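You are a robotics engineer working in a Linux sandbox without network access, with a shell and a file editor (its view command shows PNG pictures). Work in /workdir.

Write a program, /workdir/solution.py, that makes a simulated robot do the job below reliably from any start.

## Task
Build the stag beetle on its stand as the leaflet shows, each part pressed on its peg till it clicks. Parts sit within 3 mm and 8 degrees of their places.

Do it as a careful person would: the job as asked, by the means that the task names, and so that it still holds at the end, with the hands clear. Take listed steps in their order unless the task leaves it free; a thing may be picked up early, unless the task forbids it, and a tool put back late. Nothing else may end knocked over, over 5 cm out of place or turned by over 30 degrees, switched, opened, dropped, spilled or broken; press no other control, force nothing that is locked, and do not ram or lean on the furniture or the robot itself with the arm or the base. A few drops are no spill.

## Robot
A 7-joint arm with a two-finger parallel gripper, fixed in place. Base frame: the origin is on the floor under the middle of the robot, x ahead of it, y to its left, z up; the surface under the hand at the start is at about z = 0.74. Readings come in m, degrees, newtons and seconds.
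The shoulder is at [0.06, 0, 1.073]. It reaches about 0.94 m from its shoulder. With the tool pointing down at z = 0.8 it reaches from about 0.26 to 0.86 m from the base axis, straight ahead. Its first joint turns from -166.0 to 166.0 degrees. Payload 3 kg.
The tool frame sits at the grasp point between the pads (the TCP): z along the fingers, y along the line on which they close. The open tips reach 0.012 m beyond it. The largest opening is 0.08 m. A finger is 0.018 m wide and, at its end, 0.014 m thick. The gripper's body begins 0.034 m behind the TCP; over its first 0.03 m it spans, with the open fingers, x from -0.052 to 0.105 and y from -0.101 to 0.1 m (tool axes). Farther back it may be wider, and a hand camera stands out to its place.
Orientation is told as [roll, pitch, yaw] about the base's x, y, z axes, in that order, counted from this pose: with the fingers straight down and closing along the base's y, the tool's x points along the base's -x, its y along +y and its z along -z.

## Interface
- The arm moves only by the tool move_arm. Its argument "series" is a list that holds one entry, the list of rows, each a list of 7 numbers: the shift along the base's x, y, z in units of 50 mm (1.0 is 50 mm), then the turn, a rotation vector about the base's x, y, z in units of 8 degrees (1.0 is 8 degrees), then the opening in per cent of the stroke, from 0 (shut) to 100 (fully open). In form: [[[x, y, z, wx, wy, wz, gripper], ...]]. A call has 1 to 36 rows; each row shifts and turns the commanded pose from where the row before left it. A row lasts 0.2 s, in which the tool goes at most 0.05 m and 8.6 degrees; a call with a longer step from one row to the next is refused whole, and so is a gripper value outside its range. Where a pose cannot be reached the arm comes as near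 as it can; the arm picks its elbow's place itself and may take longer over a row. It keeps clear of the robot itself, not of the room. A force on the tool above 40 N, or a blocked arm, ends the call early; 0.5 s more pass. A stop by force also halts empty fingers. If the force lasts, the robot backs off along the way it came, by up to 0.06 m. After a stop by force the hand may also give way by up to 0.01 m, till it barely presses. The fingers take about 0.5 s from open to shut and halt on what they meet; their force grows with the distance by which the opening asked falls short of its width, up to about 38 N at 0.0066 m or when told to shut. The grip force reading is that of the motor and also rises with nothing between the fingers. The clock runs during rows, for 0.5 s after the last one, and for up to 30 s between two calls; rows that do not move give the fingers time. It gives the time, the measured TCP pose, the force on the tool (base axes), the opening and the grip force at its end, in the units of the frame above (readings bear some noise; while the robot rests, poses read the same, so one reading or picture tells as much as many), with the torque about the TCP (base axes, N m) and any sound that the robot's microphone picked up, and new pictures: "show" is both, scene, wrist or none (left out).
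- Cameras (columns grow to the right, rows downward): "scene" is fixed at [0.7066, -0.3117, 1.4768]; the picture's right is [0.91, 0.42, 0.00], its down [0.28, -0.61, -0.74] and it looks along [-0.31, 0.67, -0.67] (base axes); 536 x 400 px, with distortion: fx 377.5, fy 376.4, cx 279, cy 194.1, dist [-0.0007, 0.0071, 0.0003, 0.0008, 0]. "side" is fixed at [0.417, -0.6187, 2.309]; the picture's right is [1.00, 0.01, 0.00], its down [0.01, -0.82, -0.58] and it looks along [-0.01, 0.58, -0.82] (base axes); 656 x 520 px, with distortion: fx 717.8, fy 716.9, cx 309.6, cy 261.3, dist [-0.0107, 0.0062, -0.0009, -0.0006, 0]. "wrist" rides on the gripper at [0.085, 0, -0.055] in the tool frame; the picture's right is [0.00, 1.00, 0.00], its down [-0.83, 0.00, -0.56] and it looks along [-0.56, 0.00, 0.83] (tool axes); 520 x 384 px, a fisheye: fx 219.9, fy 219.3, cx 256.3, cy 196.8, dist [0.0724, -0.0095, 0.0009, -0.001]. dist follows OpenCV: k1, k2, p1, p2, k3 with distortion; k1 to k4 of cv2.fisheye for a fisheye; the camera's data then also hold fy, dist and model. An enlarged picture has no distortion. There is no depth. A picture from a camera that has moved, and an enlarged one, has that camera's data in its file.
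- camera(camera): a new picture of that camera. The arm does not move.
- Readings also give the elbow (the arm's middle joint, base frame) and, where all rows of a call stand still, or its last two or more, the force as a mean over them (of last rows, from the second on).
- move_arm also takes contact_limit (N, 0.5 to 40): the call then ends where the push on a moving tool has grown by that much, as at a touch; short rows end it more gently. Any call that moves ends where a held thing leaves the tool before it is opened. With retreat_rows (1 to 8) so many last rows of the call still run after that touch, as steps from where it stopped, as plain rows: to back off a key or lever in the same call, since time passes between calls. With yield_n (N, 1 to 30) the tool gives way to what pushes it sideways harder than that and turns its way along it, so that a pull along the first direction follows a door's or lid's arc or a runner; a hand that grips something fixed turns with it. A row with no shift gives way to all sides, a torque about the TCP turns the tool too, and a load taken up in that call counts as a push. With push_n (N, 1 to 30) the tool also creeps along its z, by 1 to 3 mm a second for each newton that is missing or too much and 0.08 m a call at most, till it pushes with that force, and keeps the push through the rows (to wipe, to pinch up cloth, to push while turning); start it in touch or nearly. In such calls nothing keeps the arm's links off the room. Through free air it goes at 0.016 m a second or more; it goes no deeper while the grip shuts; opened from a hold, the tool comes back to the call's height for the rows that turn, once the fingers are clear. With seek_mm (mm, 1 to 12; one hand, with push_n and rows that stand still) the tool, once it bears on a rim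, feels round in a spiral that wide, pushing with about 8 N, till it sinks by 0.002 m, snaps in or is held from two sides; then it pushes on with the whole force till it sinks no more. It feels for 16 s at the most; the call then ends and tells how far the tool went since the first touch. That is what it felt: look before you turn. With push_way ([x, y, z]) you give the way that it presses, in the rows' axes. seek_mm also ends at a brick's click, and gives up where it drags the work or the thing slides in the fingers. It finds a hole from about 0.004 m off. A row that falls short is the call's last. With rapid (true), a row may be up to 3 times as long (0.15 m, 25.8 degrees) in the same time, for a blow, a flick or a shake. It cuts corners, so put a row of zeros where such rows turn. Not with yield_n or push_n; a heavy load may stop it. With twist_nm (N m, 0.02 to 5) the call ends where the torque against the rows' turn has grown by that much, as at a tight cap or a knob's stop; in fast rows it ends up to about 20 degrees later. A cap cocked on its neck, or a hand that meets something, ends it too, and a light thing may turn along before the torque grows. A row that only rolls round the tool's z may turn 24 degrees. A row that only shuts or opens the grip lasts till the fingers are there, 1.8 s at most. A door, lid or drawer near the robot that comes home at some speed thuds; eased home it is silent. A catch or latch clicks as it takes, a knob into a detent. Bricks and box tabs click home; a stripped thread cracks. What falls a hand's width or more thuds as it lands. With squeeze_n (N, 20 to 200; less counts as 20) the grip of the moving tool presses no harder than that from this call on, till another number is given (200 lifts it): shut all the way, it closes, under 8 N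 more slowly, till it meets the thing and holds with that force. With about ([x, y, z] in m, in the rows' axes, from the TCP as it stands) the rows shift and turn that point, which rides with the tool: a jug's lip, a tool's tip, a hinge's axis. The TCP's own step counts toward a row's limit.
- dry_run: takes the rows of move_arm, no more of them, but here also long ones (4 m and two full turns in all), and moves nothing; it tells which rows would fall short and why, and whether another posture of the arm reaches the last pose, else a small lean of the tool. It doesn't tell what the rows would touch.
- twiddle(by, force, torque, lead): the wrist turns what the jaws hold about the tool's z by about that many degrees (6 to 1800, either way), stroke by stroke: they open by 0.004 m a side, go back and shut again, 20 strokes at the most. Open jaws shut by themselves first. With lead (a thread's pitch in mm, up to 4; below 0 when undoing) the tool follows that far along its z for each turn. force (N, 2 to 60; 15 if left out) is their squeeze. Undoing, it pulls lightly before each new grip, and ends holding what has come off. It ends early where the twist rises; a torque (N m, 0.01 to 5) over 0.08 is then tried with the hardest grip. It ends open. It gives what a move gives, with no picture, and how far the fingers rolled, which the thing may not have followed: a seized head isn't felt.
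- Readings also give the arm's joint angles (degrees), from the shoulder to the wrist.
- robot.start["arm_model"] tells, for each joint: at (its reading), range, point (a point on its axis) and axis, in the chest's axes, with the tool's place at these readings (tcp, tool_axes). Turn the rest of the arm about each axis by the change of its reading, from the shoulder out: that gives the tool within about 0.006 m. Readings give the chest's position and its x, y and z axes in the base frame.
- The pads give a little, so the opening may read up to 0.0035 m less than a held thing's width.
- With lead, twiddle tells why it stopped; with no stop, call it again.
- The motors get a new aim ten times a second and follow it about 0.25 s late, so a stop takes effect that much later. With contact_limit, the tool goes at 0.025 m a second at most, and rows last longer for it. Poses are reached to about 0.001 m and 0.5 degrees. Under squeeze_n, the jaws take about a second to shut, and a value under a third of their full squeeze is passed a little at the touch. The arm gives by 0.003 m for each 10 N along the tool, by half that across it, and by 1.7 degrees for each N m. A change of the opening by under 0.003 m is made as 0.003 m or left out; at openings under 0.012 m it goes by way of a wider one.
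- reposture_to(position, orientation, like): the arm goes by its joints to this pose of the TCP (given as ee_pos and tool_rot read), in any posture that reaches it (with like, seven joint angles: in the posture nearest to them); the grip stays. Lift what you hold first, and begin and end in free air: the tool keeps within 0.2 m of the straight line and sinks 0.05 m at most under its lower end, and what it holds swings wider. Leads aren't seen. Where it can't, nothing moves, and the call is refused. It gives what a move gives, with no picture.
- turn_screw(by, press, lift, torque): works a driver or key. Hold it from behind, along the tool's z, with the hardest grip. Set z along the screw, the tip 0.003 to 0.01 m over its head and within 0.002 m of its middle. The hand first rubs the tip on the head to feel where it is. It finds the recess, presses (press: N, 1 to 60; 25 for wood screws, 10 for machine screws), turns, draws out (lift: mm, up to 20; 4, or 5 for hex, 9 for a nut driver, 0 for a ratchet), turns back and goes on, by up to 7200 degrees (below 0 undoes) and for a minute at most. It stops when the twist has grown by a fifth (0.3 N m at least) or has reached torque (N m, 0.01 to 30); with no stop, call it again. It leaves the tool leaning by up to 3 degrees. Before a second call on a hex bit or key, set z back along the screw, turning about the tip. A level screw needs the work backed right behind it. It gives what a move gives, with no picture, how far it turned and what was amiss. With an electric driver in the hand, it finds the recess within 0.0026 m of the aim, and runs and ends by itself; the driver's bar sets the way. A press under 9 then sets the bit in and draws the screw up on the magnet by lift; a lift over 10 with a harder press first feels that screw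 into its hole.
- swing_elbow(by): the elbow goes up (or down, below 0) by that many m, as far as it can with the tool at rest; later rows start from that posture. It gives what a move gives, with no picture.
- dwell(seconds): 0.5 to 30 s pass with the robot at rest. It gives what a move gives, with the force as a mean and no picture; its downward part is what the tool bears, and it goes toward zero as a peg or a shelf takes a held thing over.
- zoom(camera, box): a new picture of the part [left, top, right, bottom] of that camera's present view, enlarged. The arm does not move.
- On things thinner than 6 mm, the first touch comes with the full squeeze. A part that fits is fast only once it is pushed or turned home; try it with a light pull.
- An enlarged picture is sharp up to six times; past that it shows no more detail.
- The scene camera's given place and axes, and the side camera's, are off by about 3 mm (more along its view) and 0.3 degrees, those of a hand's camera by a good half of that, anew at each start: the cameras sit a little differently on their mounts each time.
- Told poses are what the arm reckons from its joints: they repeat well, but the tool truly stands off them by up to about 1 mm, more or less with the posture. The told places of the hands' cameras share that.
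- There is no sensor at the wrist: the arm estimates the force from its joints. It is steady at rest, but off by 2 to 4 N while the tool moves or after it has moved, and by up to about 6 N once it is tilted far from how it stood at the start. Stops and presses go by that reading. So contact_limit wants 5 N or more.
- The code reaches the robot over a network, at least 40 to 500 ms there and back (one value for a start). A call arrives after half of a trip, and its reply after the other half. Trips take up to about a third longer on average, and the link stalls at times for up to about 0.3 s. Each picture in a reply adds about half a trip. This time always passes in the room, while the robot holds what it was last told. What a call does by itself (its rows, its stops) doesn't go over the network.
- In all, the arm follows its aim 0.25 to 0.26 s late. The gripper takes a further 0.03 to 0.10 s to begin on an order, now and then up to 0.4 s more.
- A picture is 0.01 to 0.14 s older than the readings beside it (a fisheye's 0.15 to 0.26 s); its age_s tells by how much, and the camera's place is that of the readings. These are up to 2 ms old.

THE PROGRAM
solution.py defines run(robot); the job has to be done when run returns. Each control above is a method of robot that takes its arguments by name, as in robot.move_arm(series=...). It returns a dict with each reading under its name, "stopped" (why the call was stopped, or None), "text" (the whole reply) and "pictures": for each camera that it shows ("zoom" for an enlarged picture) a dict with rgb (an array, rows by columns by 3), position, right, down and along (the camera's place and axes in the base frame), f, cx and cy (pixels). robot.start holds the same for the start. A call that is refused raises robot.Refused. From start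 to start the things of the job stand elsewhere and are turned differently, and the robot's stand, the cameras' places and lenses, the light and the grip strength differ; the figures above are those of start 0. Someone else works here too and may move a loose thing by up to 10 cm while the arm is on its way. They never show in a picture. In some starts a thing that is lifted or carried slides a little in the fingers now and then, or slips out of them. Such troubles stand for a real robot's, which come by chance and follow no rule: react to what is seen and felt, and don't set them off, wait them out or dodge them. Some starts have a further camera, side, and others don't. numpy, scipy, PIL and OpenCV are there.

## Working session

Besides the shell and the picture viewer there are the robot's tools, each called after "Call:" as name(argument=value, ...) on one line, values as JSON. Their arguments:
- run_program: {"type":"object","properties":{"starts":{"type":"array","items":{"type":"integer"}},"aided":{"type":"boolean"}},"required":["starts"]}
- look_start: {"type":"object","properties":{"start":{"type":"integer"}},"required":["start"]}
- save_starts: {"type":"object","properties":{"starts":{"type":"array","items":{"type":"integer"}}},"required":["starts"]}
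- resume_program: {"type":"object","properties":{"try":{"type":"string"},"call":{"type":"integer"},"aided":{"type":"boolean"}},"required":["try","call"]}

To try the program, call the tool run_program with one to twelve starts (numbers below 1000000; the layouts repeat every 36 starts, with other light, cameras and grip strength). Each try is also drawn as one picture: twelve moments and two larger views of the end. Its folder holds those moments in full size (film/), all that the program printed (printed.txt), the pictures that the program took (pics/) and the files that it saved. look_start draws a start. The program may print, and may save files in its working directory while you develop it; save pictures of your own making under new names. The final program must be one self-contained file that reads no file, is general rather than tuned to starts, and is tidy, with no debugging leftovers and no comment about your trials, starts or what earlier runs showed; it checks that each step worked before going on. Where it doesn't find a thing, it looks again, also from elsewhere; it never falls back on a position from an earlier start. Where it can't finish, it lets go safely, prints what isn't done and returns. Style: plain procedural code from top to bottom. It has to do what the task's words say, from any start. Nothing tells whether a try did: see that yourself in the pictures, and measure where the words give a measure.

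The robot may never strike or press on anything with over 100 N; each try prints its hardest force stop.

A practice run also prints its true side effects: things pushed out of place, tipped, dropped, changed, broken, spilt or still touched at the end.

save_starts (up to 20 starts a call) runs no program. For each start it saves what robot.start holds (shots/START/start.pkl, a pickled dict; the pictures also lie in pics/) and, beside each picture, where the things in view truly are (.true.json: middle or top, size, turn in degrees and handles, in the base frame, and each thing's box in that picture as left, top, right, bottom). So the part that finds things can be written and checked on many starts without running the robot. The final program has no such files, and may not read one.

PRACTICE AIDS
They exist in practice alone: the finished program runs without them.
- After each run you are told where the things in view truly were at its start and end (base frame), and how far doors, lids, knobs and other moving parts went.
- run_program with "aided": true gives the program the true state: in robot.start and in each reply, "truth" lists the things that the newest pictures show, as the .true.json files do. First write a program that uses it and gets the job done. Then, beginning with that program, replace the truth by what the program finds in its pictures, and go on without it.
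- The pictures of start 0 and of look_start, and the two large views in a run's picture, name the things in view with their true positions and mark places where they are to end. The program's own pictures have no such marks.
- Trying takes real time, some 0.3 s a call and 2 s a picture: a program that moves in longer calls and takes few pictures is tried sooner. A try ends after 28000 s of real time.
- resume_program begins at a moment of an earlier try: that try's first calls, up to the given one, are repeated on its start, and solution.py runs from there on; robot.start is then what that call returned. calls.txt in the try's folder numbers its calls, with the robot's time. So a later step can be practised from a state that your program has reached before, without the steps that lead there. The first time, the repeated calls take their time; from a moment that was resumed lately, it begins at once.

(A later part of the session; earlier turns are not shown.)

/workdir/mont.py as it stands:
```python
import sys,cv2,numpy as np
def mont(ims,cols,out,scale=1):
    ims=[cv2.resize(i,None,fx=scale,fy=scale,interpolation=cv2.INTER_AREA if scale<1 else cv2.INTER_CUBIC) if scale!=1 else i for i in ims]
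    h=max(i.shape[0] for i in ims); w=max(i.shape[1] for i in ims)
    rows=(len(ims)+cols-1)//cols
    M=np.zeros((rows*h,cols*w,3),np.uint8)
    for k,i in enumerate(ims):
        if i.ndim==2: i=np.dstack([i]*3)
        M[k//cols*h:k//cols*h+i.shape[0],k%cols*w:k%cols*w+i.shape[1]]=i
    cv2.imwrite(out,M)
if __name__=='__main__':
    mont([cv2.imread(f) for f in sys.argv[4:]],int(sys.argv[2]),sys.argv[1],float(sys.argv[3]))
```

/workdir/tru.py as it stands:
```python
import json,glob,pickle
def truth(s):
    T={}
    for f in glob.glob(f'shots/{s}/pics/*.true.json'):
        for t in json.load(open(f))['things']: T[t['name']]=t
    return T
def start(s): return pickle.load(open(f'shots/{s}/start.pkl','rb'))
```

```bash
cd /workdir && cat src/g_*.py; cat dev_a.py dev_b.py; cat tr.py sf.py
```

```text
# ---------------------------------------------------------------- choosing grips and places

# In a part's frame: the pads' middle (x, y), the fingertips' height, the pads' heading and the width between them.
FITTING_GRIPS = {
    "hind leg": [(18.5, -10.9, 1.2, -30.5, 12)], "middle leg": [(21, -1.2, 1.2, -3.8, 12)],
    "front leg": [(19.5, 5.3, 1.2, 15.5, 12)], "jaw": [(9.8, 19.4, 1.2, 58, 12)],
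    "feeler": [(0.3, 0, 7, 0, 14)], "wing": [(20, 2.2, 3, 5.2, 6.5)], "wing case": [(-0.5, 0, 2.5, 0, 14)],
    "thorax": [(0, -3, 12.5, 90, 55.4), (0, 12, 19.5, 90, 38.6)], "abdomen": [(0, 3, 5, 90, 47.5)],
    "head": [(0, 9, 13.8, 0, 35)], "neck shield": [(0, -3, 14, 90, 61)], "name plate": [(0, 0, 3, 90, 63.6)]}
# Grips that only serve to lay a part somewhere else.
SPARE_GRIPS = {
    "hind leg": [(-3.5, 0, 1.2, 0, 14), (42, -44, 1.2, -79, 7)],
    "middle leg": [(-1, 0, 1.2, 0, 14), (54, -18.5, 1.2, -53, 7)],
    "front leg": [(-2, 0, 1.2, 0, 14), (45, 28.5, 1.2, 65, 7)],
    "jaw": [(0, -2.5, 1.2, 90, 14), (11, 44, 1.2, 90, 23)],
    "feeler": [(17.3, 6.9, 1.2, 21.8, 4.6), (26.8, 29, 1.2, 82, 10)],
    "wing": [(-3, 0, 2.8, 0, 14), (52, 3.7, 2.8, -4, 6)],
    "wing case": [(58, 8, 2, 8, 39.5), (58, 8, 2, 28, 43), (58, 8, 2, -12, 43), (80, 10, 2, 6, 36)],
    "thorax": [(0, 0, 8, 0, 47.5), (0, 0, 8, 90, 55.4)],
    "abdomen": [(0, -4.5, 4, 0, 60), (0, 0, 4, 60, 53), (0, 0, 4, 120, 53), (0, -3, 4, 30, 60), (0, -3, 4, 150, 60)],
    "head": [(0, 9, 8, 0, 35), (0, 9, 8, 20, 47), (0, 9, 8, -20, 47), (0, 6, 8, 90, 77.2)],
    "neck shield": [(0, -3, 8, 0, 31), (0, -3, 8, 20, 37), (0, -3, 8, -20, 37), (0, -3, 8, 90, 61)],
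    "name plate": [(0, 0, 2, 0, 17.7)]}
STAND_GRIPS = {"stand": [(0, -95, 19.2, 90, 16)]}
# Spots on a part's top on which the shut fingertips can press; the first lies over the socket.
TOUCHES = {
    "hind leg": [(-1, 0, 11), (21.6, -12.7, 12.2), (44, -54, 8)],
    "middle leg": [(-1, 0, 11), (23.7, -1.4, 12), (58, -24, 8)],
    "front leg": [(-1, 0, 11), (20.4, 5.5, 12.7), (48, 35, 8.3)],
    "jaw": [(0, -1, 11), (15, 30, 11.8)], "feeler": [(0, 0, 11), (26.3, 29, 6.4)],
    "wing": [(-1, 0, 11), (70, -18, 1.8), (96, -21, 1.8), (48, -21, 1.8)], "wing case": [(-1, 0, 11), (58, 8, 16)],
    "thorax": [(0, 13, 38.7)], "abdomen": [(0, -3, 22)], "head": [(0, 4, 24)], "neck shield": [(0, -3, 27)],
    "name plate": [(0, 0, 15.2), (-22, 0, 15.2), (22, 0, 15.2)]}
# The parts that are held beside their sockets or too loosely to be pressed: the height at which they're let go.
LET_GO = {"hind leg": 1.0, "middle leg": 1.0, "front leg": 1.0, "jaw": 1.0, "wing": 1.0, "feeler": 4.3}


def kind_of(name):
    return name.replace("left ", "").replace("right ", "")


def grips_of(name, table):
    """The tool's poses in the part's frame for the table's grips, either way round and leaning."""
    grips, left = [], name.startswith("left")
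    hub_hidden = table is FITTING_GRIPS and name not in MIDDLE_PARTS
    for rank, (x, y, tips, heading, width) in enumerate(table[kind_of(name)]):
        x, heading = (-x, 180 - heading) if left else (x, heading)
        opening = np.clip(width + 9, 13, 80)
        for flip in (0, 180):
            for lean in range(-16, 41, 8):
                tip = pose(x, y, tips + 9 * abs(np.sin(np.radians(lean))), heading + flip) @ pose(x=-0.15 * lean)
                T = tip @ hand_pose(0, 0, 0, 0, lean) @ pose(z=-12)
                own = apply(inverse(T), SURFACES[name][::1 + 3 * (name == "stand")])
                if min(box_gap(own, box) for box in HAND + finger_boxes(width + 2, opening)) > 0:
                    grips.append({"pose": T, "width": width, "opening": opening, "key": (name, x, y, heading + flip),
                                  "cost": 3 * rank + 0.5 * abs(lean) + (flip / 12 if hub_hidden else 0)})
    return grips


def touches_of(name, spots):
    """Like grips, the tool's poses at which the shut fingertips or their lower edge lie on the spots."""
    touches, sign = [], -1 if name.startswith("left") else 1
    for x, y, z in spots:
        for heading in range(0, 360, 15):
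            for lean in (-20, -10, 0, 12, 26, 40):
                T = hand_pose(sign * x, y, z, heading, lean) @ pose(9 * np.sign(lean), 0, -12)
                own = apply(inverse(T), SURFACES[name])
                over = -min(box_gap(own, box) for box in [(-9, 9, -14, 14, -34, 12)] + finger_boxes(0, 0)[1:3])
                if over < 0.8:
                    touches.append({"pose": T, "width": 0, "opening": 0, "key": (name, x, y, heading // 90),
                                    "cost": abs(lean) + 8 * max(over, 0)})
    return touches


def strain(job, T, narrowest, widest, points):
    """How tight it is for the arm to come straight down to a pose: 0 with room to spare, infinite with none."""
    _, span, last_joint = posture(T)
    spare = min((709 - span) / 3, (160 - abs(last_joint + 45)) / 1.5)
    fingers = finger_boxes(narrowest, widest)
    beside = points[points[:, 2] > apply(T, box_corners(fingers))[:, 2].min() + (1.0 if widest == 0 else -0.7)]
    for dz in (0, 15, 35, 55):
        U = raised(T, dz)
        if not reachable(U):
            return np.inf
        spare = min(spare, 2 * boxes_gap(job, U, fingers, beside) - 1.5)
        spare = min(spare, hand_gap(job, U, points) - 4) if spare > 0 else spare
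        if spare <= 0:
            return np.inf
    return 3 * max(0, 8 - spare)


def placing_grips(job, name, stand, points):
    """The grips with which the part can be set on its peg, with the cost of doing so, the cheapest first."""
    seat = raised(stand @ SEATS[name], LET_GO.get(kind_of(name), 0) + 1.5)
    points = near(points, seat[:3, 3], 380)
    grips = [{**g, "cost": g["cost"] + strain(job, seat @ g["pose"], g["width"], g["width"] + 4, points)}
             for g in grips_of(name, FITTING_GRIPS)]
    return sorted((g for g in grips if np.isfinite(g["cost"])), key=lambda g: g["cost"])


def best_grip(job, name, T, grips, points, ends=()):
    """The cheapest of the grips for which there is room with the thing at this pose and the end poses, or None."""
    points = near(points, T[:3, 3], 450)
    best, least = None, np.inf
    for grip in sorted(grips, key=lambda g: g["cost"]):
        cost = grip["cost"] + job["failed"].count(grip["key"]) * 25
        for U in (T, *ends):
            if cost < least:
                cost += strain(job, U @ grip["pose"], grip["width"], grip["opening"], points)
        if cost < least:
            best, least = grip, cost
    return best


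def lifting_grip(job, name, T, grips, points):
    """The best grip, unless something hangs over the part."""
    body = apply(T, SURFACES[name][::5])
    above = near(points[points[:, 2] > T[2, 3] + 28], body.mean(0), 90)
    if len(above) and KDTree(above[:, :2]).query(body[:, :2])[0].min() < 2:
        return None
    return best_grip(job, name, T, grips, points)


def all_grips(name):
    return grips_of(name, SPARE_GRIPS) + grips_of(name, FITTING_GRIPS)


def beetle_points(job, name):
    """Points on the parts that go on the stand before this one."""
    return np.vstack([np.zeros((0, 3))] + [apply(job["poses"]["stand"] @ SEATS[part], SURFACES[part][::3])
                                           for part in ORDER[:ORDER.index(name)]])


def free_spot(job, name, T, grip, next_grips):
    """A pose on the mat to which the grip can take the part from T, and where one of the next grips works."""
    mat, middle, points = job["mat"], middle_of(name) * (1, 1, 0), obstacles(job, [name])
    later = np.vstack([points, beetle_points(job, name)])
    taken = apply(inverse(mat), later)
    ground = np.zeros((500, 1100), np.uint8)
    ground[95:405, 125:975] = 1
    ground[(taken[:, 1] + 250).astype(int).clip(0, 499), (taken[:, 0] + 550).astype(int).clip(0, 1099)] = 0
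    room = cv2.distanceTransform(ground, cv2.DIST_L2, 3)
    places = plane_grid(np.arange(-400, 401, 20), np.arange(-130, 131, 20)).reshape(-1, 3)
    far = np.linalg.norm(apply(mat, places) - SHOULDER, axis=1)
    way = np.linalg.norm(apply(mat, places) - apply(T, middle), axis=1)
    spots = []
    for turn in range(-180, 180, 20):
        U = pose(yaw=yaw_of(T) - yaw_of(mat) + turn) @ pose(*-middle)
        x, y, _ = np.moveaxis((places[:, None] + apply(U, SURFACES[name][::12]) + (550, 250, 0)).astype(int), -1, 0)
        gap = room[y, x].min(1)
        cost = way / 15 + abs(turn) / 15 + np.maximum(30 - gap, 0) + np.maximum(far - 720, 0) / 4
        spots += [(c, mat @ pose(*place) @ U) for c, place in zip(cost[gap > 8], places[gap > 8])]
    spots = [U for _, U in sorted(spots, key=lambda spot: spot[0]) if reachable(U @ grip["pose"])
             and any(reachable(U @ g["pose"]) for g in next_grips[:4])]
    for U in spots[:60] + spots[60::12]:
        if strain(job, U @ grip["pose"], grip["width"], grip["opening"], points) < 15 and any(
                strain(job, U @ g["pose"], g["width"], g["opening"], later) < 15 for g in next_grips[:4]):
            return U
    return None


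def free_drag(job, name, T, next_grips):
    """A touch and a pose to which it can drag the part, where one of the next grips works; or None."""
    mat, points = job["mat"], near(obstacles(job, [name]), T[:3, 3], 520)
    later, body = np.vstack([points, beetle_points(job, name)]), apply(T, SURFACES[name][::4])
    touches = [t for t in touches_of(name, TOUCHES[kind_of(name)])
               if np.isfinite(strain(job, T @ t["pose"], 0, 0, points))]
    low = KDTree(np.vstack([points[points[:, 2] < body[:, 2].max() + 3, :2], (0, 0)]))
    needed = min(5, low.query(body[:, :2])[0].min() - 0.5)
    ways = [mat[:3, :3] @ pose(yaw=angle)[:3, 1] for angle in (180, 150, 210, 120, 240, 90, 270, 60, 300, 30, 330, 0)]
    rim = np.maximum(abs(apply(inverse(mat), body)[:, :2]).max(0), (428, 158))
    for length in range(10, 201, 10) if touches else ():
        ways = [way for way in ways if low.query((body + length * way)[:, :2])[0].min() > needed
                and (abs(apply(inverse(mat), body + length * way)[:, :2]) <= rim).all()]
        for way in ways:
            path = [pose(*way * length * share) @ T for share in (1, 0.66, 0.33)]
            grip = lifting_grip(job, name, path[0], next_grips, later)
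            if grip and strain(job, path[0] @ grip["pose"], grip["width"], grip["opening"], later) < 9:
                touch = best_grip(job, name, T, touches, points, path)
                if touch:
                    return touch, path[0]
    return None


import pickle, time as _time, sys as _sys, traceback as _tb
_LOG = open("trace.txt", "w"); _FITS = []; _J = {}; _T0 = _time.time()
def dlog(*a):
    print(*a, file=_LOG, flush=True)
def _r(a, n=1):
    return np.round(np.asarray(a, float), n).tolist()
class Spy:
    def __init__(self, robot):
        self._r = robot; self.start = robot.start; self.Refused = robot.Refused; self.n = _J.get("n", 0); self.truth = {}
    def __getattr__(self, name):
        def call(**kw):
            r = getattr(self._r, name)(**kw); self.n += 1
            f = _sys._getframe(1); chain = []
            while f and len(chain) < 4 and f.f_code.co_name != "run":
                if f.f_code.co_name not in ("move", "wrapped", "<listcomp>"): chain.append(f.f_code.co_name)
                f = f.f_back
            s = f"#{self.n} {'' if name == 'move_arm' else name} {'<'.join(chain[:2])}"
            if "series" in kw: s += f" r{len(kw['series'][0])}" + "".join(f" {k[:1]}{v}" for k, v in kw.items() if k != "series")
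            if "ee_pos" in r and name != "zoom":
                s += f" t{r['t']:.0f} p{_r(np.array(r['ee_pos']) * 1e3)} F{_r(r.get('mean force', r['wrist_force']), 0)} w{r['grip_width'] * 1e3:.1f}"
                if "travel" in chain: s += f" q{[int(q) for q in r['joint angles']]}"
            if r.get("heard"): s += f" HEARD {r['heard']}"
            if r["stopped"]: s += f" STOP {str(r['stopped'])[:70]}"
            if "out of reach" in r["text"]: s += " OUTOFREACH"
            for p in r.get("pictures", {}).values(): p["n"] = self.n
            for t in r.get("truth", []):
                now = (*np.round(np.array(t["centre"]) * 1e3).astype(int).tolist(), int(t["yaw"]), t["tilt"]); old = self.truth.get(t["name"], now)
                if np.abs(np.subtract(now, old)).max() > 1: s += f" [{t['name']} {now}]"
                if np.abs(np.subtract(now, old)).max() > 1 or t["name"] not in self.truth: self.truth[t["name"]] = now
            dlog(s.replace(", ", ","))
            return r
        return call
def _light(v):
    return {k: x for k, x in v.items() if k not in ("rgb", "soft")}
def _wrap(fname, after=None, before=None):
    f = globals()[fname]
    def wrapped(*a, **k):
        if before: before(*a, **k)
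        out = f(*a, **k)
        if after: after(out, *a, **k)
        return out
    globals()[fname] = wrapped
def _refit(out, views, name, T, others, pivot, spread, search=None):
    D = inverse(pivot) @ out @ inverse(T) @ pivot
    _FITS.append(([_light(v) for v in views], name, T, others, pivot, spread, search, out, list(_J["job"]["fitted"])))
    dlog(f"    fit{len(_FITS) - 1} {name} {_r(D[:3, 3], 2)} {_r(rotation_of(D))} share {edge_share(views[-1], name, out, [*others, *views[-1]['fingers']])[0]:.2f}".replace(", ", ","))
def _work(job, name):
    _J["job"] = job
    dlog(f"== {name} real{_time.time() - _T0:.0f}s lost{sorted(job['lost'])} call{job['robot'].n}")
    pickle.dump({**job, "robot": None, "n": job["robot"].n}, open(f"job{job['robot'].n}.pkl", "wb")) if SAVE else 0
    pickle.dump(_FITS, open("fits.pkl", "wb"))
def _gr(job, name, grip, *a):
    _J["job"] = job; U = grip["pose"] @ DOWN
    dlog(f"  {_sys._getframe(2).f_code.co_name}: {name} {grip['key'][1:]} lean{rotation_of(pose(yaw=-yaw_of(U)) @ U)[1]:.0f} cost{grip['cost']:.0f} at{_r(apply(inverse(job['mat']), apply(job['poses'][name], middle_of(name))), 0)}")
def _sight(out, job, name, radius, pitch=0):
    D = inverse(job["poses"]["stand"] @ SEATS[name]) @ job["tool"] @ job["in hand"]; G = job["in hand"] @ job["grip"]["pose"]
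    dlog(f"    sight {bool(out)} rel{_r(D[:3, 3])}{_r(rotation_of(D))} grip{_r(G[:3, 3])}{_r(rotation_of(G))}".replace(", ", ","))
SAVE = True
_wrap("refit", _refit); _wrap("work_on", before=_work); _wrap("close_in", before=_gr); _wrap("sight", _sight)
_wrap("survey", lambda out, job: dlog("survey", out, [n for n in ORDER if n not in job["poses"]], "table", _r(job["mat"][2, 3], 2), "corr", _r(job["correction"][:3, 3]), _r(rotation_of(job["correction"]), 2)))
_wrap("level_stand", lambda out, job, *a: dlog("    levels", _r(job["levels"][-1], 2), _r(job["mat"][2, 3], 2), "stand", _r(job["stand levels"][-1], 2), _r(job["poses"]["stand"][2, 3], 2)))
_wrap("look_over", lambda out, job, p: dlog("  look_over lost", sorted(job["lost"])))
_wrap("travel", lambda out, job, *a, **k: out or dlog("  TRAVEL FAILED"))
_wrap("lower_onto_peg", lambda out, *a: out or dlog("  LOWER FAILED"))
_wrap("set_in_place", lambda out, *a: out or dlog("  SET FAILED"))
_wrap("take_hold", lambda out, *a: out or dlog("  HOLD FAILED"))
_wrap("relocate", lambda out, job, name, g: dlog("  relocate", name, out))
RESUME = None
if RESUME:
    _J.update(pickle.load(open(RESUME, "rb")))
    def begin(robot):
        job = {**_J, "robot": robot}; shape_stand(job["fitted"]); return job
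    def survey(job):
        return True
_run = run
def run(robot):
    try:
        _run(Spy(robot))
    except Exception:
        dlog(_tb.format_exc()); print(_tb.format_exc()[-600:])
    pickle.dump(_FITS, open("fits.pkl", "wb")); dlog(f"end real{_time.time() - _T0:.0f}s")
# tr.py rundir [from to] : compact digest of a trace
import sys,re
d=sys.argv[1]; L=open(d+'/trace.txt').read().split('\n')
if len(sys.argv)>2:
    a,b=int(sys.argv[2]),int(sys.argv[3]); n=0
    for l in L:
        if l.startswith('#'): n=int(l.split()[0][1:])
        if a<=n<=b and ' zoom ' not in l and ('-f' in sys.argv or not l.startswith('    fit')): print(re.sub(r'STOP stopped in row (\d+): the force on the tool changed by as much as was aske',r'CONTACT\1',l)[:230])
    sys.exit()
out=''; sh=[]
for l in L:
    if l.startswith('=='): w=l.split(' real'); out+='\n'+w[0][3:]+' #'+l.split('call')[-1]+(' lost'+l.split('lost')[1].split(' call')[0] if 'lost[]' not in l else '')+':'
    elif l.startswith('survey') or l.startswith('end'): out+='\n'+l
    elif l.startswith('    sight'):
        m=re.match(r'    sight (\w+) rel\[(.*?)\]\[(.*?)\] grip\[(.*?)\]\[(.*?)\]',l); z=float(m[2].split(',')[2])
        if m[1]=='False': out+=' NOSIGHT'
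        if z<9.5 or float(m[3].split(',')[1])>5: out+=f' rel[{m[2]}] p{m[5].split(",")[1]} s{sh[-2]}/{sh[-1]}'
    elif l.startswith('    fit'): sh.append(l.split('share ')[1][1:])
    elif l.startswith('    levels'): w=l.split(); out+=f' z{w[1][2:]}/{w[4][2:]}' if '-z' in sys.argv[0:] or 1 else ''
    elif l.startswith('  take_hold') or l.startswith('  drag'):
        m=re.match(r'  (\w+): (.*?) \((.*?)\) lean(\S+) cost(\S+)',l); out+=f" {m[1][:4]}({'' if m[2] in out.split(chr(10))[-1][:20] else m[2]+' '}h{float(m[3].split(',')[2]):.0f} l{m[4]} c{m[5]})"
    elif l.startswith('  ') and 'look_over' not in l and not l.startswith('    '): out+=' '+l.strip()
    elif l.startswith('  look_over'): out+=' look'
    elif l.startswith('#'):
        n=l.split()[0]
        if 'HEARD' in l: out+=' '+l.split('HEARD ')[1].split(' STOP')[0].split(' [')[0]+(re.search(r'F\[.*?,.*?,(.*?)\]',l)[1] if ' F[' in l else '')
        if 'STOP' in l: out+=f' {n}:'+('contact' if 'changed by as much' in l else l.split('STOP ')[1][14:70])+'@'+l.split()[1].split('<')[0]
        if 'OUTOFREACH' in l: out+=f' {n}:OUTOFREACH'
    elif l.strip(): out+='\n'+l
print(out)
# sf.py rundir fit numbers (a+b = same picture) -> v/a.png
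exec(open('dv.py').read())
d=sys.argv[1]; F=pickle.load(open(d+'/fits.pkl','rb')); ims=[]
for a in sys.argv[2:]:
    im=None
    for k,col in zip(a.split('+'),((255,255,0),(0,255,255))):
        V,name,T,others,pivot,spread,search,out=load_fit(d,F,int(k)); im=draw(V[-1],[(name,out)],others,im,col)
    cv2.putText(im,a,(2,14),0,.5,(0,0,255)); ims.append(im)
mont(ims,min(3,len(ims)) if len(ims)!=4 else 2,'v/a.png')
```

```bash
cd /workdir && cat src/h_*.py; cat dv.py
```

```text
# ---------------------------------------------------------------- looking closely

def around(job, name, T):
    """The other things near enough to hide a thing or to show behind it."""
    middle = apply(T, middle_of(name))
    return [(other, U) for other, U in job["poses"].items() if other != name and other not in job["lost"]
            and np.linalg.norm(apply(U, middle_of(other)) - middle) < radius_of(name) + radius_of(other) + 30]


def refit(views, name, T, others, pivot, spread, search=None):
    """Fits a pose by shifts along and turns about the pivot's axes, each about its spread."""
    scale = views[-1]["f"] / np.linalg.norm((pivot - views[-1]["pose"])[:3, 3])

    def moved(x):
        return pivot @ twist(x[:3], x[3:]) @ inverse(pivot) @ T

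    return moved(align(lambda x: [(v, name, moved(x), [*others, *v["fingers"]]) for v in views], spread,
                       [max(2, round(mm * scale)) for mm in (1.4, 1.0, 0.7, 0.5, 0.5)], search))


def look_over(job, point):
    """Brings the poses of the things around a point up to date, and looks there for those that are missing."""
    view = look_at(job, np.r_[point[:2], job["mat"][2, 3]], 160, 290)
    if not view:
        return
    for name, T in list(job["poses"].items()):
        if in_picture(view, project(view, apply(T, SURFACES[name][::20]))).mean() > 0.9:
            others = around(job, name, T)
            T = settle([view], name, T, others, 5)
            if agreement(view, name, T, others + view["fingers"]) > 0.45:
                job["poses"][name] = T
                job["lost"].discard(name)
            else:
                job["lost"].add(name)
    known = {name: T for name, T in job["poses"].items() if name not in job["lost"]}
    missing = [name for name in ["stand"] + ORDER if name not in [*known, *job["fitted"], job["held"]]]
    found = recognise([view], job["mat"], missing, known)
    job["poses"].update(found)
    job["lost"] -= set(found)


def find(job, name):
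    """Makes sure that the thing's pose is known, searching from where it was last seen outwards."""
    last = apply(job["poses"][name], middle_of(name)) if name in job["poses"] else job["tool"][:3, 3]
    places = apply(job["mat"], plane_grid(np.arange(-425, 426, 170), (-80, 80)).reshape(-1, 3))
    for point in [last] * (name in job["poses"]) + sorted(places, key=lambda p: np.linalg.norm(p - last)):
        if name in job["poses"] and name not in job["lost"]:
            break
        look_over(job, point)
    return name in job["poses"] and name not in job["lost"]


# ---------------------------------------------------------------- handling things on the table

def close_in(job, name, grip):
    """Comes down to just above a grip or a touch, and measures the thing's pose on the way."""
    views, points = [], obstacles(job, [name])
    for height, search in ((55, (7, 7, 0, 0, 0, 7)), (16, None)):
        T = job["poses"][name]
        target = T @ grip["pose"]
        if not (move(job, [raised(target, height)], rest=2, contact_limit=8) if views
                else travel(job, raised(target, height), grip["opening"], rest=4)):
            return False
        views.append(photograph(job, near(apply(T, SURFACES[name]), target[:3, 3], 70)))
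        others, middle = around(job, name, T), pose(*middle_of(name))
        level = job["mat"][2, 3]
        if not search:
            job["levels"].append(refit(views, name, T, others, T @ middle, (3, 3, 1, 0.02, 0.02, 3))[2, 3])
            job["mat"][2, 3] = np.median(job["levels"] + [level])
            level = job["mat"][2, 3] + np.clip(0.6 * (job["levels"][-1] - job["mat"][2, 3]), -0.5, 0.5)
        T = pose(*T[:2, 3], level, yaw_of(T))
        T = refit(views[-1:], name, T, others, T @ middle, (3, 3, 0.01, 0.01, 0.01, 3), search)
        if agreement(views[-1], name, T, others + views[-1]["fingers"]) < 0.35:
            job["lost"].add(name)
            return False
        job["poses"][name] = T
        if not np.isfinite(strain(job, T @ grip["pose"], grip["width"], grip["opening"], points)):
            return False
    return True


def rise(job, height=50, opening=None):
    """Opens the fingers as told, and goes straight up."""
    if opening is not None:
        move(job, [], opening, rest=1)
    return move(job, [raised(job["aim"], height)])


def back_off(job, name, grip):
    """Leaves a thing after a grip or a touch went wrong, and looks over its surroundings."""
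    rise(job, opening=max(grip["opening"], job["width"]))
    if name not in job["lost"]:
        job["failed"].append(grip["key"])
    look_over(job, apply(job["poses"][name], middle_of(name)))


def take_hold(job, name, grip):
    """Shuts the fingers on a thing. Tells whether they hold it."""
    if close_in(job, name, grip):
        target = job["poses"][name] @ grip["pose"]
        aim = led(job, target)
        move(job, [raised(aim, 13), aim], step=4, rest=1, contact_limit=8)
        if job["tool"][2, 3] - target[2, 3] < 2.2:
            move(job, [], 0, rest=1)
            if abs(job["width"] + 1 - grip["width"]) < 2.5 + 0.12 * grip["width"]:
                return True
    back_off(job, name, grip)
    return False


def still_held(job):
    """Tells whether the fingers still hold the part; if not, notes that it has to be sought below them."""
    if job["held"] and job["width"] < 1.5:
        T = job["tool"] @ job["in hand"]
        job["poses"][job["held"]] = pose(*T[:2, 3], job["mat"][2, 3], yaw_of(T))
        job["lost"].add(job["held"])
        job["held"] = None
    return job["held"] is not None


def pick_up(job, name, grip):
    if not take_hold(job, name, grip):
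        return False
    job["held"], job["grip"], job["source"] = name, grip, job["poses"].pop(name)
    job["in hand"] = inverse(job["tool"]) @ job["source"]
    rise(job, 30)
    return still_held(job)


def lay_down(job, spot):
    """Lays the held part on the mat at this pose."""
    name, grip = job["held"], job["grip"]
    target = spot @ grip["pose"]
    lowest = apply(target @ job["in hand"], SURFACES[name])[:, 2].min() - spot[2, 3]
    if travel(job, raised(target, 25 - min(lowest, 0))):
        move(job, [raised(target, 6)], contact_limit=6)
        move(job, [led(job, raised(target, 0.5))], step=2, rest=1, contact_limit=6)
        if still_held(job):
            job["poses"][name], job["held"] = spot, None
            rise(job, opening=grip["opening"])
    still_held(job)


def drag(job, name, touch, goal):
    """Draws a part along the mat under the shut fingertips."""
    shift = pose(*(goal - job["poses"][name])[:3, 3])
    if close_in(job, name, touch):
        target = job["poses"][name] @ touch["pose"]
        aim = led(job, target)
        move(job, [raised(aim, 13), raised(aim, 1)], step=4, contact_limit=8)
        if job["tool"][2, 3] - target[2, 3] < 4:
            move(job, [raised(aim, -2.5)], step=2, rest=1)
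            move(job, [shift @ job["aim"]], step=5, rest=2, contact_limit=18)
            job["poses"][name] = pose(*(job["tool"] - target)[:2, 3]) @ job["poses"][name]
            rise(job)
            return
    back_off(job, name, touch)


def relocate(job, name, next_grips):
    """Takes a part to where one of the next grips will work. Tells whether there was a way to try."""
    T, points = job["poses"][name], obstacles(job, [name])
    grip = lifting_grip(job, name, T, all_grips(name), points)
    flat = kind_of(name) in ("wing", "wing case")
    plan = free_drag(job, name, T, next_grips) if flat or not grip else None
    spot = free_spot(job, name, T, grip, next_grips) if grip and not plan else None
    if spot is not None:
        if pick_up(job, name, grip):
            lay_down(job, spot)
        return True
    plan = plan or free_drag(job, name, T, next_grips if grip else all_grips(name))
    if plan:
        drag(job, name, *plan)
    return bool(plan)


def slide_stand(job, distance):
    """Pulls the stand away from the wall by the name plate's peg, or pushes it back, if the way is free."""
    stand, points = job["poses"]["stand"], obstacles(job, ["stand"])
    path = [pose(*-d * job["mat"][:3, 1]) @ stand for d in np.linspace(0, distance, 7)[1:]]
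    tree = KDTree(near(points, stand[:3, 3], 300))
    body = np.vstack([SURFACES["stand"], SURFACES["bare stand"]])[::3]
    if any(tree.query(apply(T, body), distance_upper_bound=4)[0].min() < 4 for T in path):
        return
    grip = best_grip(job, "stand", stand, grips_of("stand", STAND_GRIPS), points, path[1::2])
    if grip and take_hold(job, "stand", grip):
        before = job["tool"]
        move(job, [path[-1] @ inverse(stand) @ job["aim"]], step=4, rest=2, contact_limit=18)
        job["poses"]["stand"] = pose(*(job["tool"] - before)[:2, 3]) @ job["poses"]["stand"]
        job["pulled"] += (before - job["tool"])[:3, 3] @ job["mat"][:3, 1]
        rise(job, opening=grip["opening"])


def make_room(job):
    """Keeps the stand far enough from the leaflet for the hand, and in the end within 40 mm of where it was."""
    waiting = [name for name in ORDER[4:10] + ["head"] if name not in job["fitted"]]
    if not waiting and job["pulled"] > 42 and "name plate" not in job["fitted"]:
        slide_stand(job, 36 - job["pulled"])
    for distance in range(0, 71 - int(job["pulled"]), 10):
        stand = pose(*-distance * job["mat"][:3, 1]) @ job["poses"]["stand"]
        if all(any(g["cost"] < (20 if distance else 26) for g in placing_grips(job, name, stand, job["room"]))
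               for name in waiting):
            if distance:
                slide_stand(job, distance)
            break


def clear_way(job, name):
    """Moves one of the parts that this part would shut in from its place. Tells whether it tried to."""
    stand = job["poses"]["stand"]
    placed = apply(stand @ SEATS[name], SURFACES[name])
    tree, reach = KDTree(placed[:, :2]), ORDER.index(name) + 1
    for other in [part for part in ORDER[reach:] if part in job["poses"] and part not in job["lost"]]:
        T = job["poses"][other]
        if tree.query(apply(T, SURFACES[other][::10])[:, :2])[0].min() < 110:
            now = obstacles(job, [name, other] + ORDER[reach:ORDER.index(other)])
            later, grips = np.vstack([now, placed]), all_grips(other)
            if not lifting_grip(job, other, T, grips, later) and lifting_grip(job, other, T, grips, now):
                if relocate(job, other, placing_grips(job, other, stand, job["room"]) or grips):
                    return True
    return False


# ---------------------------------------------------------------- fitting parts

def sight(job, name, radius, pitch=0.0):
    """A picture from which it is measured how the part lies in the hand and where the stand is, or None."""
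    stand, held = job["poses"]["stand"], job["tool"] @ job["in hand"]
    seat, pads = stand @ SEATS[name], job["tool"] @ pose(z=6)
    view = photograph(job, np.vstack([disc(apply(held, (0, 0, 8)), radius), disc(seat[:3, 3], radius)]))
    scene = [("stand", stand), *view["fingers"]]
    fits = [refit([view], name, held, scene[:1], pads, (1, 1, 0.02, 0.1, 0.1 + pitch / 3, 2), (2, 1.5, 0, 0, pitch, 2))]
    if edge_share(view, name, fits[0], scene)[0] < 0.6:
        fits.append(refit([view], name, held, scene[:1], pads, (4, 1, 2, 1, 10, 2), (7, 1, 4, 0, 20, 2)))
    shares = [edge_share(view, name, T, scene)[0] for T in fits]
    held = fits[-1] if shares[-1] > shares[0] + 0.12 else fits[0]
    job["in hand"] = inverse(job["tool"]) @ held
    view["fingers"].append((name, held))
    stand = refit([view], "stand", stand, [], seat, (2, 2, 0.01, 0.01, 0.01, 1),
                  np.multiply((6, 6, 0, 0, 0, 3), 1 if radius > 50 else 0.3).tolist())
    if edge_share(view, "stand", stand, view["fingers"])[0] < 0.35:
        job["lost"].add("stand")
        return None
    job["poses"]["stand"] = pose(*stand[:2, 3], job["poses"]["stand"][2, 3], yaw_of(stand))
    return view if max(shares) > 0.35 else None


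def level_stand(job, name, views):
    """Measures the stand's height from two pictures, and goes by the middle one of all such measurements."""
    stand = job["poses"]["stand"]
    seat = stand @ SEATS[name]
    job["stand levels"].append(refit(views, "stand", stand, [], seat, (2, 2, 1, 0.01, 0.01, 1))[2, 3])
    stand = pose(*stand[:2, 3], np.median(job["stand levels"]), yaw_of(stand))
    job["poses"]["stand"] = refit(views, "stand", stand, [], seat, (2, 2, 0.01, 0.01, 0.01, 1))


def off_seat(job, name):
    """The held part's pose as seen from its seat."""
    return inverse(job["poses"]["stand"] @ SEATS[name]) @ job["tool"] @ job["in hand"]


def seated_tool(job, name):
    return job["poses"]["stand"] @ SEATS[name] @ inverse(job["in hand"])


def wiggle_down(job, target, top, bottom):
    """Lines the part up just above the peg's top and goes down in small circles, so that the peg finds the hole."""
    for height in (top + 2.5, top + 1.5):
        move(job, [led(job, raised(target, height))], step=2, rest=2, contact_limit=6)
    aim = led(job, target)
    circles = [pose(1.1 * np.cos(1.25 * k), 1.1 * np.sin(1.25 * k), z) @ aim
               for k, z in enumerate(np.linspace(top + 0.5, top - 4, 26))]
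    move(job, circles + [raised(aim, bottom)], step=1.5, rest=3, contact_limit=12)


def lower_onto_peg(job, name):
    """Carries the held part to its peg and lowers it most of the way. Tells whether it sits on the peg."""
    top = 6.5 if name == "name plate" else 8 if name in MIDDLE_PARTS else 9
    for attempt in range(3):
        target = seated_tool(job, name)
        if not (move(job, [raised(job["aim"], 14), raised(target, 45)], rest=4) if attempt
                else travel(job, raised(target, 45), rest=4)):
            return False
        above = sight(job, name, 55, 10 if attempt else 0)
        target = seated_tool(job, name)
        points = near(obstacles(job), target[:3, 3], 380)
        if (not above or tilt_of(job["in hand"] @ job["grip"]["pose"]) > 14
                or not np.isfinite(strain(job, raised(target, 8), job["width"], job["width"], points))
                or not move(job, [raised(target, top + 4)], rest=2, contact_limit=8)):
            return False
        close = sight(job, name, 36)
        if not close:
            return False
        level_stand(job, name, [above, close])
        wiggle_down(job, seated_tool(job, name), top, max(top - 5.5, LET_GO.get(kind_of(name), 0)))
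        if not still_held(job):
            return False
        if sight(job, name, 45, 12 if kind_of(name) in LET_GO else 0):
            off = off_seat(job, name)
            if np.hypot(*off[:2, 3]) < 2.5 and off[2, 3] < top - 3.2 and tilt_of(off) < 6:
                return True
    return False


def press(job, seated):
    """Pushes straight down beyond a tool pose, harder each time and giving way sideways, till there is a click."""
    unloaded, aim = job["force"], led(job, seated)
    for depth in np.arange(4, 22, 2.5):
        if not move(job, [raised(aim, -depth)], step=1.5, rest=2, contact_limit=30):
            break
        push = job["force"] - unloaded
        if job["clicked"] or push[2] > 31:
            break
        aim = pose(*0.15 * push[:2]) @ aim
    move(job, [raised(job["tool"], -0.5)], rest=1)


def press_with_fingertips(job, name):
    """Presses a part that sits loosely on its peg home."""
    seat, yaw = job["poses"]["stand"] @ SEATS[name], yaw_of(job["aim"] @ DOWN)
    touches = [{**t, "cost": t["cost"] + abs(wrap(yaw_of(seat @ t["pose"] @ DOWN) - yaw)) / 15}
               for t in touches_of(name, TOUCHES[kind_of(name)][:1])]
    touch = best_grip(job, name, seat, touches, obstacles(job, [name]))
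    if touch:
        target = seat @ touch["pose"]
        job["failed"].append(touch["key"])
        if travel(job, raised(target, 24), 0, rest=1) and job["width"] < 1.5:
            move(job, [raised(target, 9)], rest=2, contact_limit=8)
            press(job, target)
            rise(job, 24)


def set_in_place(job, name):
    """Puts the held part on its peg, presses it home if the grip allows, and lets go. Tells whether it did."""
    job["clicked"] = False
    if not lower_onto_peg(job, name):
        return False
    sunk = off_seat(job, name)[2, 3]
    if kind_of(name) in LET_GO:
        move(job, [raised(job["aim"], min(LET_GO[kind_of(name)] - sunk, 0))], step=1, rest=1, contact_limit=6)
    else:
        press(job, raised(job["tool"], -sunk))
    job["held"] = None
    job["poses"][name] = job["poses"]["stand"] @ SEATS[name]
    rise(job, 32, job["grip"]["width"] + 4)
    return True


def fasten(job, name):
    """Presses the part on its peg till it has clicked, and then counts it as fitted."""
    for _ in range(3):
        if not job["clicked"]:
            press_with_fingertips(job, name)
    if job["clicked"]:
        del job["poses"][name]
        job["fitted"].append(name)
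        shape_stand(job["fitted"])
    else:
        job["lost"].add(name)


def put_back(job):
    """Lays a part that couldn't be fitted back on the mat."""
    if still_held(job):
        rise(job, 25)
        lay_down(job, job["source"])


def work_on(job, name):
    """Takes the next step towards fitting a part. Tells whether there was one."""
    if not (find(job, "stand") and find(job, name)):
        return False
    make_room(job)
    if job["lost"] & {"stand", name} or clear_way(job, name):
        return True
    points = obstacles(job, [name])
    grips = placing_grips(job, name, job["poses"]["stand"], points)
    grip = lifting_grip(job, name, job["poses"][name], grips, points)
    if not grip:
        return bool(grips) and relocate(job, name, grips)
    if pick_up(job, name, grip) and set_in_place(job, name):
        fasten(job, name)
    put_back(job)
    return job["held"] is None


def withdraw(job):
    """Takes the open hand up and away from the beetle."""
    put_back(job)
    x, y, _ = apply(job["mat"], (0, -170, 0))
    above = hand_pose(x, y, TABLE + 260, np.degrees(np.arctan2(y, x)) + 45)
    if job["held"] is None:
        rise(job, 40)
        travel(job, above, 80)


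def run(robot):
    job = begin(robot)
    try:
        if survey(job) or survey(job):
            for name in ORDER:
                for _ in range(10):
                    if name in job["fitted"] or not work_on(job, name):
                        break
                if name not in job["fitted"]:
                    break
        withdraw(job)
    except robot.Refused as refusal:
        print("The robot refused a call:", refusal)
    left = [name for name in ORDER if name not in job["fitted"]]
    print("Not fitted: " + ", ".join(left) if left else "The beetle is built.")
import glob,pickle,time,sys,os
for f in sorted(glob.glob('/workdir/src/[a-z]_*.py')): exec(compile(open(f).read(),f,'exec'))
from mont import mont
import tru
ORIGIN={'right front leg':(-33.6,-32),'right middle leg':(-45.3,24),'right hind leg':(-30.4,48.4),'right feeler':(-12.5,-14.7),'right jaw':(-7.3,-32.5),'right wing':(-56,18),'right wing case':(-49.5,-9.5),'abdomen':(0,5.1),'head':(0,-8.7),'neck shield':(0,1.3)}
for k,v in list(ORIGIN.items()):
    if k.startswith('right'): ORIGIN['left'+k[5:]]=(-v[0],v[1])
def true_poses(T):
    out={}
    for t in (T.values() if isinstance(T,dict) else T):
        n=t['name'].replace('beetle ','')
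        if n in SHAPES: out[n]=pose(t['centre'][0]*1e3,t['centre'][1]*1e3,t['foot_top_z'][0]*1e3,t['yaw'])@pose(*ORIGIN.get(n,(0,0)))
    return out
def soften(v):
    v['soft']=np.sqrt(cv2.GaussianBlur(v['rgb'].astype(np.float32),(0,0),0.8)+25); return v
def surveys():
    for f in sorted(glob.glob('runs/01[34]_start*/log.pkl')):
        s=int(f.split('start')[1].split('/')[0]); mat,L=pickle.load(open(f,'rb'))
        yield s,mat,[soften(v) for t,v in L if t=='survey'],[soften(v) for t,v in L if t=='stand']
def draw(v,scene,others=None,im=None,col=(255,255,0)):
    im=np.ascontiguousarray(v['rgb'][:,:,::-1]).copy() if im is None else im
    for n,T in scene:
        P,N,_=outline(v,n,T,[o for o in (scene if others is None else others) if o[1] is not T]+v.get('fingers',[]))
        for p in project(v,apply(T,P)): cv2.circle(im,(int(p[0]*16),int(p[1]*16)),10,col,-1,cv2.LINE_AA,4)
    return im
def get_cast(mat,V):
    g=apply(mat,plane_grid(np.arange(-410,411,5),np.arange(-140,141,5)))
    w=np.median(np.vstack([(lambda r,s:(r/r.mean(-1,keepdims=True))[s&(r.max(-1)<250)])(*top_view(v,g)) for v in V]),0)
    return w/w.mean()
def crop(v,n,T,size=220,others=[],text=''):
    px=project(v,apply(T,SURFACES[n])); c=(px.max(0)+px.min(0))/2; h=max(np.ptp(px,axis=0))/2*1.25; k=size/2/h
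    M=np.array([[k,0,size/2-k*c[0]],[0,k,size/2-k*c[1]]]); im=cv2.warpAffine(np.ascontiguousarray(v['rgb'][:,:,::-1]),M,(size,size),flags=cv2.INTER_CUBIC)
    P,N,_=outline(v,n,T,list(others)+v.get('fingers',[]))
    for p in project(v,apply(T,P))*k+M[:,2]: cv2.circle(im,(int(p[0]*16),int(p[1]*16)),12,(255,255,0),-1,cv2.LINE_AA,4)
    cv2.putText(im,text,(2,12),0,.42,(0,0,255)); return im
def calib(views,S):
    def setup(x): return [({**v,'pose':v['pose']@twist(x[:3],x[3:6])},'stand',S@pose(*x[6:]),v['fingers']) for v in views]
    x=align(setup,(2,2,2,.2,.2,.2,4,4,1,2),(14,10,7,5,3,2,2)); return x,[edge_share(*it)[0] for it in setup(x)]
def oldsets(name):
    out=[]
    for f in ('cal7.pkl','cal7b.pkl','cal16.pkl'):
        L,T,x=pickle.load(open(f,'rb')); P=true_poses(T)
        if name not in P: continue
        V=[]
        for l in L:
            if l[0].replace('beetle ','')==name:
                v=view_of(l[1]['pictures']['zoom']); v['pose']=v['pose']@twist(x[:3],x[3:6]); v['fingers']=[]
                if in_picture(v,project(v,apply(P[name],middle_of(name))),60): V.append(v)
        if V: out.append((V,raised(P[name],x[9]-740)))
    return out
def jobs(pat='runs/016_start*/log.pkl'):
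    for f in sorted(glob.glob(pat)):
        job,(V,E)=pickle.load(open(f,'rb'))
        for v in V+[v for e in E for v in e]: soften(v)
        yield int(f.split('start')[1].split('/')[0]),job,V,E
def plan_view(job,extra=(),text=''):
    C=apply(inverse(job['mat']),np.vstack([job['room'],things_as_points(job),*extra])); C=C[np.argsort(C[:,2])]
    im=np.zeros((480,1400,3),np.uint8); col=cv2.applyColorMap((np.clip(C[:,2]/150+.08,0,1)*255).astype(np.uint8)[:,None],cv2.COLORMAP_TURBO)[:,0]
    u=(C[:,0]+700).astype(int); w=(280-C[:,1]).astype(int); m=(u>=0)&(u<1399)&(w>=0)&(w<479)
    for du in (0,1):
        for dv in (0,1): im[w[m]+dv,u[m]+du]=col[m]
    cv2.putText(im,text,(2,14),0,.5,(255,255,255)); return im
shape_stand([])
def load_view(d,v):
    calls=[int(l.split()[0][1:]) for l in open(d+'/trace.txt') if l[0]=='#' and l.split()[1]=='zoom']
    files=sorted(glob.glob(d+'/pics/*_zoom.png'),key=lambda f:int(os.path.basename(f).split('_')[0])); files=files[len(files)-len(calls):]
    v=dict(v); v['rgb']=np.ascontiguousarray(cv2.imread(files[calls.index(v['n'])])[:,:,::-1]); return soften(v)
def load_fit(d,F,k):
    V,name,T,others,pivot,spread,search,out,fitted=F[k]; shape_stand(fitted)
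    return [load_view(d,v) for v in V],name,T,others,pivot,spread,search,out
```

```bash
cd /workdir && python3 tr.py runs/024_start0 | tail -5 | cut -c1-1500; python3 tr.py runs/024_start0 329 375 -f
```

```text
head #463: take(h180 l16 c8) look HOLD FAILED
head #469: take(h180 l24 c12) z1.19/1.01 #483:contact@wiggle_down rel[0.4,0.8,6.9] p-0.1 s.71/.72 rel[1.8,1.0,9.4] p1.5 s.77/.77 z1.19/0.67 #491:contact@wiggle_down rel[-0.0,0.8,6.8] p1.5 s.74/.72 z1.19/1.12 rel[-0.6,0.3,5.9] p1.6 s.77/.72 LOWER FAILED SET FAILED
head #506: take(h0 l-16 c24) look HOLD FAILED
head #512: take(h180 l24 c12) z1.02/1.22 #526:contact@wiggle_down rel[-0.1,0.6,7.0] p0.1 s.86/.77 z1.02/1.17 rel[0.2,0.5,6.1] p0.3 s.86/.74 z1.02/0.75 #542:contact@wiggle_down rel[0.6,0.5,5.4] p1.0 s.85/.72 LOWER FAILED SET FAILED
end real892s
#329  rise<set_in_place r1 t606 p[346.1,392.2,826.4] F[1.0,-1.0,-0.0] w51.5
== head real360s lost[] call329
  take_hold: head (0, 9, 180) lean24 cost12 at[-455.0, -107.0, 12.0]
#330  travel<close_in r36 t616 p[12.8,683.1,826.6] F[2.0,-4.0,-2.0] w44.5 q[79,39,14,105,26,24,101]
#331  travel<close_in r3 t617 p[13.1,683.1,826.7] F[2.0,-4.0,-2.0] w44.5 q[79,39,14,105,26,24,101]
    fit66 head [0.29,0.71,0.0] [-0.0,0.0,-1.6] share 0.96
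#333  rise<back_off r1 t618 p[13.1,683.1,826.7] F[2.0,-4.0,-2.0] w44.5
#334  rise<back_off r2 t619 p[13.5,683.6,876.1] F[1.0,-0.0,-1.0] w44.5
#335  travel<look_at r5 t621 p[53.6,653.3,945.6] F[2.0,-1.0,-0.0] w44.5 q[73,22,14,113,29,34,99]
  look_over lost []
  HOLD FAILED
== head real371s lost[] call336
  take_hold: head (0, 9, 20) lean0 cost3 at[-455.0, -109.0, 12.0]
#337  travel<close_in r31 t632 p[10.8,683.1,816.8] F[-0.0,-2.0,0.0] w56.6 q[68,48,30,93,-30,47,-50]
    fit67 head [-0.15,-0.2,-0.0] [0.0,-0.0,0.4] share 0.63
#339  close_in<take_hold r3 c8 t634 p[11.2,683.1,777.5] F[0.0,-2.0,1.0] w56.6
    fit68 head [0.7,0.0,-1.28] [0.0,-0.0,0.5] share 0.75
    fit69 head [0.14,0.25,-0.0] [0.0,-0.0,2.0] share 0.64
#341  take_hold<pick_up r7 c8 t637 p[10.6,683.1,760.6] F[-0.0,-0.0,-1.0] w56.6
#342  take_hold<pick_up r1 t638 p[10.8,683.4,760.8] F[-0.0,-1.0,1.0] w34.2 [beetle head (4,685,752,164,1)]
#343  rise<back_off r1 t640 p[10.8,683.3,759.7] F[-0.0,-1.0,-0.0] w56.0
#344  rise<back_off r2 t641 p[10.1,682.6,809.6] F[1.0,0.0,0.0] w56.0
#345  travel<look_at r6 t643 p[-39.1,696.9,944.9] F[2.0,-1.0,-1.0] w56.0 q[87,46,24,70,-39,83,-46]
  look_over lost []
  HOLD FAILED
  relocate head True
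== head real389s lost[] call346
  take_hold: head (0, 9, 180) lean24 cost12 at[-461.0, -112.0, 12.0]
#347  travel<close_in r30 t652 p[4.9,683.8,825.2] F[0.0,-1.0,-0.0] w44.2 q[75,42,18,99,19,34,88]
    fit70 head [-0.32,-0.31,0.0] [-0.0,0.0,0.4] share 0.95
#349  close_in<take_hold r3 c8 t655 p[5.0,684.2,786.3] F[0.0,-2.0,0.0] w44.2
    fit71 head [0.09,-0.0,0.21] [-0.0,0.0,-0.1] share 0.90
    fit72 head [0.41,-0.09,0.0] [-0.0,0.0,-0.1] share 0.93
#351  take_hold<pick_up r7 c8 t658 p[6.2,684.8,769.6] F[1.0,-2.0,0.0] w44.2
#352  take_hold<pick_up r1 t658 p[6.2,684.8,769.6] F[1.0,-2.0,0.0] w33.3
#353  rise<pick_up r1 t659 p[6.3,684.2,799.2] F[0.0,-2.0,-1.0] w33.3 [beetle head (4,685,782,164,0)]
#354  travel<lower_onto_peg r25 t665 p[434.5,480.9,851.9] F[1.0,-1.0,1.0] w33.3 q[45,32,12,107,-38,53,-50] [beetle head (436,480,834,-46,0)]
    fit73 head [0.26,-1.13,0.0] [0.0,0.0,0.4] share 0.82
    fit74 stand [0.35,-0.48,0.0] [0.0,-0.0,-0.1] share 0.69
    sight True rel[-0.3,0.9,46.6][0.3,-0.0,-0.4] grip[0.5,-1.1,0.6][-0.0,0.1,0.7]
#356  lower_onto_peg<set_in_place r3 c8 t668 p[433.6,480.0,819.0] F[1.0,-0.0,1.0] w33.3 [beetle head (435,478,802,-46,0)]
    fit75 head [0.45,0.56,0.0] [-0.0,-0.0,-0.3] share 0.90
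    fit76 stand [0.11,-0.44,0.0] [-0.0,-0.0,0.1] share 0.80
    sight True rel[0.1,-0.6,13.9][0.0,-0.0,0.2] grip[0.9,-0.6,0.6][-0.0,0.1,0.4]
    fit77 stand [0.26,0.27,0.71] [-0.0,-0.0,-0.1] share 0.82
    fit78 stand [-0.01,0.08,0.0] [-0.0,-0.0,-0.0] share 0.79
    levels 740.78 740.58 stand 741.16 740.49
#358  wiggle_down<lower_onto_peg r4 c6 t671 p[433.6,480.2,814.9] F[1.0,-0.0,2.0] w33.3 [beetle head (435,479,797,-46,0)]
#359  wiggle_down<lower_onto_peg r3 c6 t672 p[434.6,480.8,814.9] F[2.0,-0.0,2.0] w33.3
#360  wiggle_down<lower_onto_peg r31 c12 t679 p[434.3,480.9,811.2] F[1.0,-4.0,12.0] w33.3 [beetle head (435,479,794,-46,0)]
    fit79 head [0.19,-0.21,0.0] [-0.0,0.0,-0.0] share 0.87
    fit80 stand [0.04,0.15,-0.0] [0.0,-0.0,-0.1] share 0.75
    sight True rel[0.2,0.5,6.2][-0.1,-0.1,0.4] grip[1.1,-0.8,0.6][-0.0,0.1,0.4]
#362  lower_onto_peg<set_in_place r6 t682 p[433.2,480.2,851.0] F[1.0,-2.0,1.0] w33.3 [beetle head (434,479,834,-46,0)]
    fit81 head [-0.11,-0.14,-0.0] [-0.0,-0.1,0.3] share 0.87
    fit82 stand [-0.05,0.08,0.0] [0.0,-0.0,0.0] share 0.68
    sight True rel[-0.3,-0.6,45.9][0.2,0.1,-0.2] grip[1.0,-0.9,0.6][-0.0,0.0,0.7]
#364  lower_onto_peg<set_in_place r3 c8 t684 p[433.1,479.9,818.2] F[2.0,-2.0,2.0] w33.3 [beetle head (434,479,801,-46,0)]
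    fit83 head [0.19,-0.06,0.0] [-0.0,-0.0,-0.4] share 0.89
    fit84 stand [0.43,0.04,0.0] [-0.0,-0.0,-0.0] share 0.80
    sight True rel[-0.3,-0.9,13.2][0.1,0.1,0.6] grip[1.2,-1.0,0.6][-0.0,0.0,0.3]
    fit85 stand [-0.02,0.04,0.1] [0.0,-0.0,-0.0] share 0.80
    fit86 stand [-0.06,0.01,0.0] [0.0,-0.0,-0.0] share 0.79
    levels 740.78 740.58 stand 740.58 740.49
#366  wiggle_down<lower_onto_peg r4 c6 t687 p[434.1,480.4,815.5] F[2.0,-3.0,3.0] w33.3 [beetle head (435,479,798,-46,0)]
#367  wiggle_down<lower_onto_peg r3 c6 t688 p[434.1,480.5,814.1] F[2.0,-2.0,2.0] w33.3
#368  wiggle_down<lower_onto_peg r31 c12 t695 p[434.5,481.1,811.5] F[0.0,-3.0,11.0] w33.3 [beetle head (436,480,794,-46,0)]
    fit87 head [-0.12,-0.09,0.0] [-0.0,0.0,0.1] share 0.87
    fit88 stand [-0.47,0.21,-0.0] [0.0,-0.0,-0.0] share 0.76
    sight True rel[0.1,0.8,6.4][0.0,0.1,0.1] grip[1.1,-1.1,0.6][-0.0,0.0,0.4]
#370  lower_onto_peg<set_in_place r6 t698 p[433.3,480.1,850.1] F[-0.0,-1.0,2.0] w33.3 [beetle head (434,479,833,-46,0)]
    fit89 head [0.17,0.01,0.0] [-0.0,0.2,0.1] share 0.90
    fit90 stand [0.39,-0.07,0.0] [0.0,-0.0,0.1] share 0.68
    sight True rel[-0.1,-0.7,45.1][0.1,-0.2,-0.1] grip[1.2,-1.1,0.6][-0.0,0.3,0.5]
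#372  lower_onto_peg<set_in_place r3 c8 t701 p[433.0,480.0,817.3] F[2.0,-1.0,1.0] w33.3 [beetle head (434,479,800,-46,0)]
    fit91 head [0.2,0.15,-0.0] [-0.0,-0.0,-0.3] share 0.88
    fit92 stand [-0.05,-0.14,0.0] [-0.0,-0.0,-0.0] share 0.80
    sight True rel[0.0,-1.0,12.4][0.0,-0.2,0.3] grip[1.4,-0.9,0.6][-0.0,0.3,0.1]
    fit93 stand [0.17,0.15,0.44] [-0.0,-0.0,-0.0] share 0.80
    fit94 stand [0.0,0.02,0.0] [-0.0,-0.0,0.0] share 0.80
    levels 740.78 740.58 stand 740.93 740.5
#374  wiggle_down<lower_onto_peg r4 c6 t704 p[434.6,480.6,815.9] F[2.0,-1.0,1.0] w33.3 [beetle head (436,479,798,-46,0)]
#375  wiggle_down<lower_onto_peg r3 c6 t705 p[433.5,480.4,814.4] F[2.0,-1.0,1.0] w33.3 [beetle head (434,479,797,-46,0)]
```

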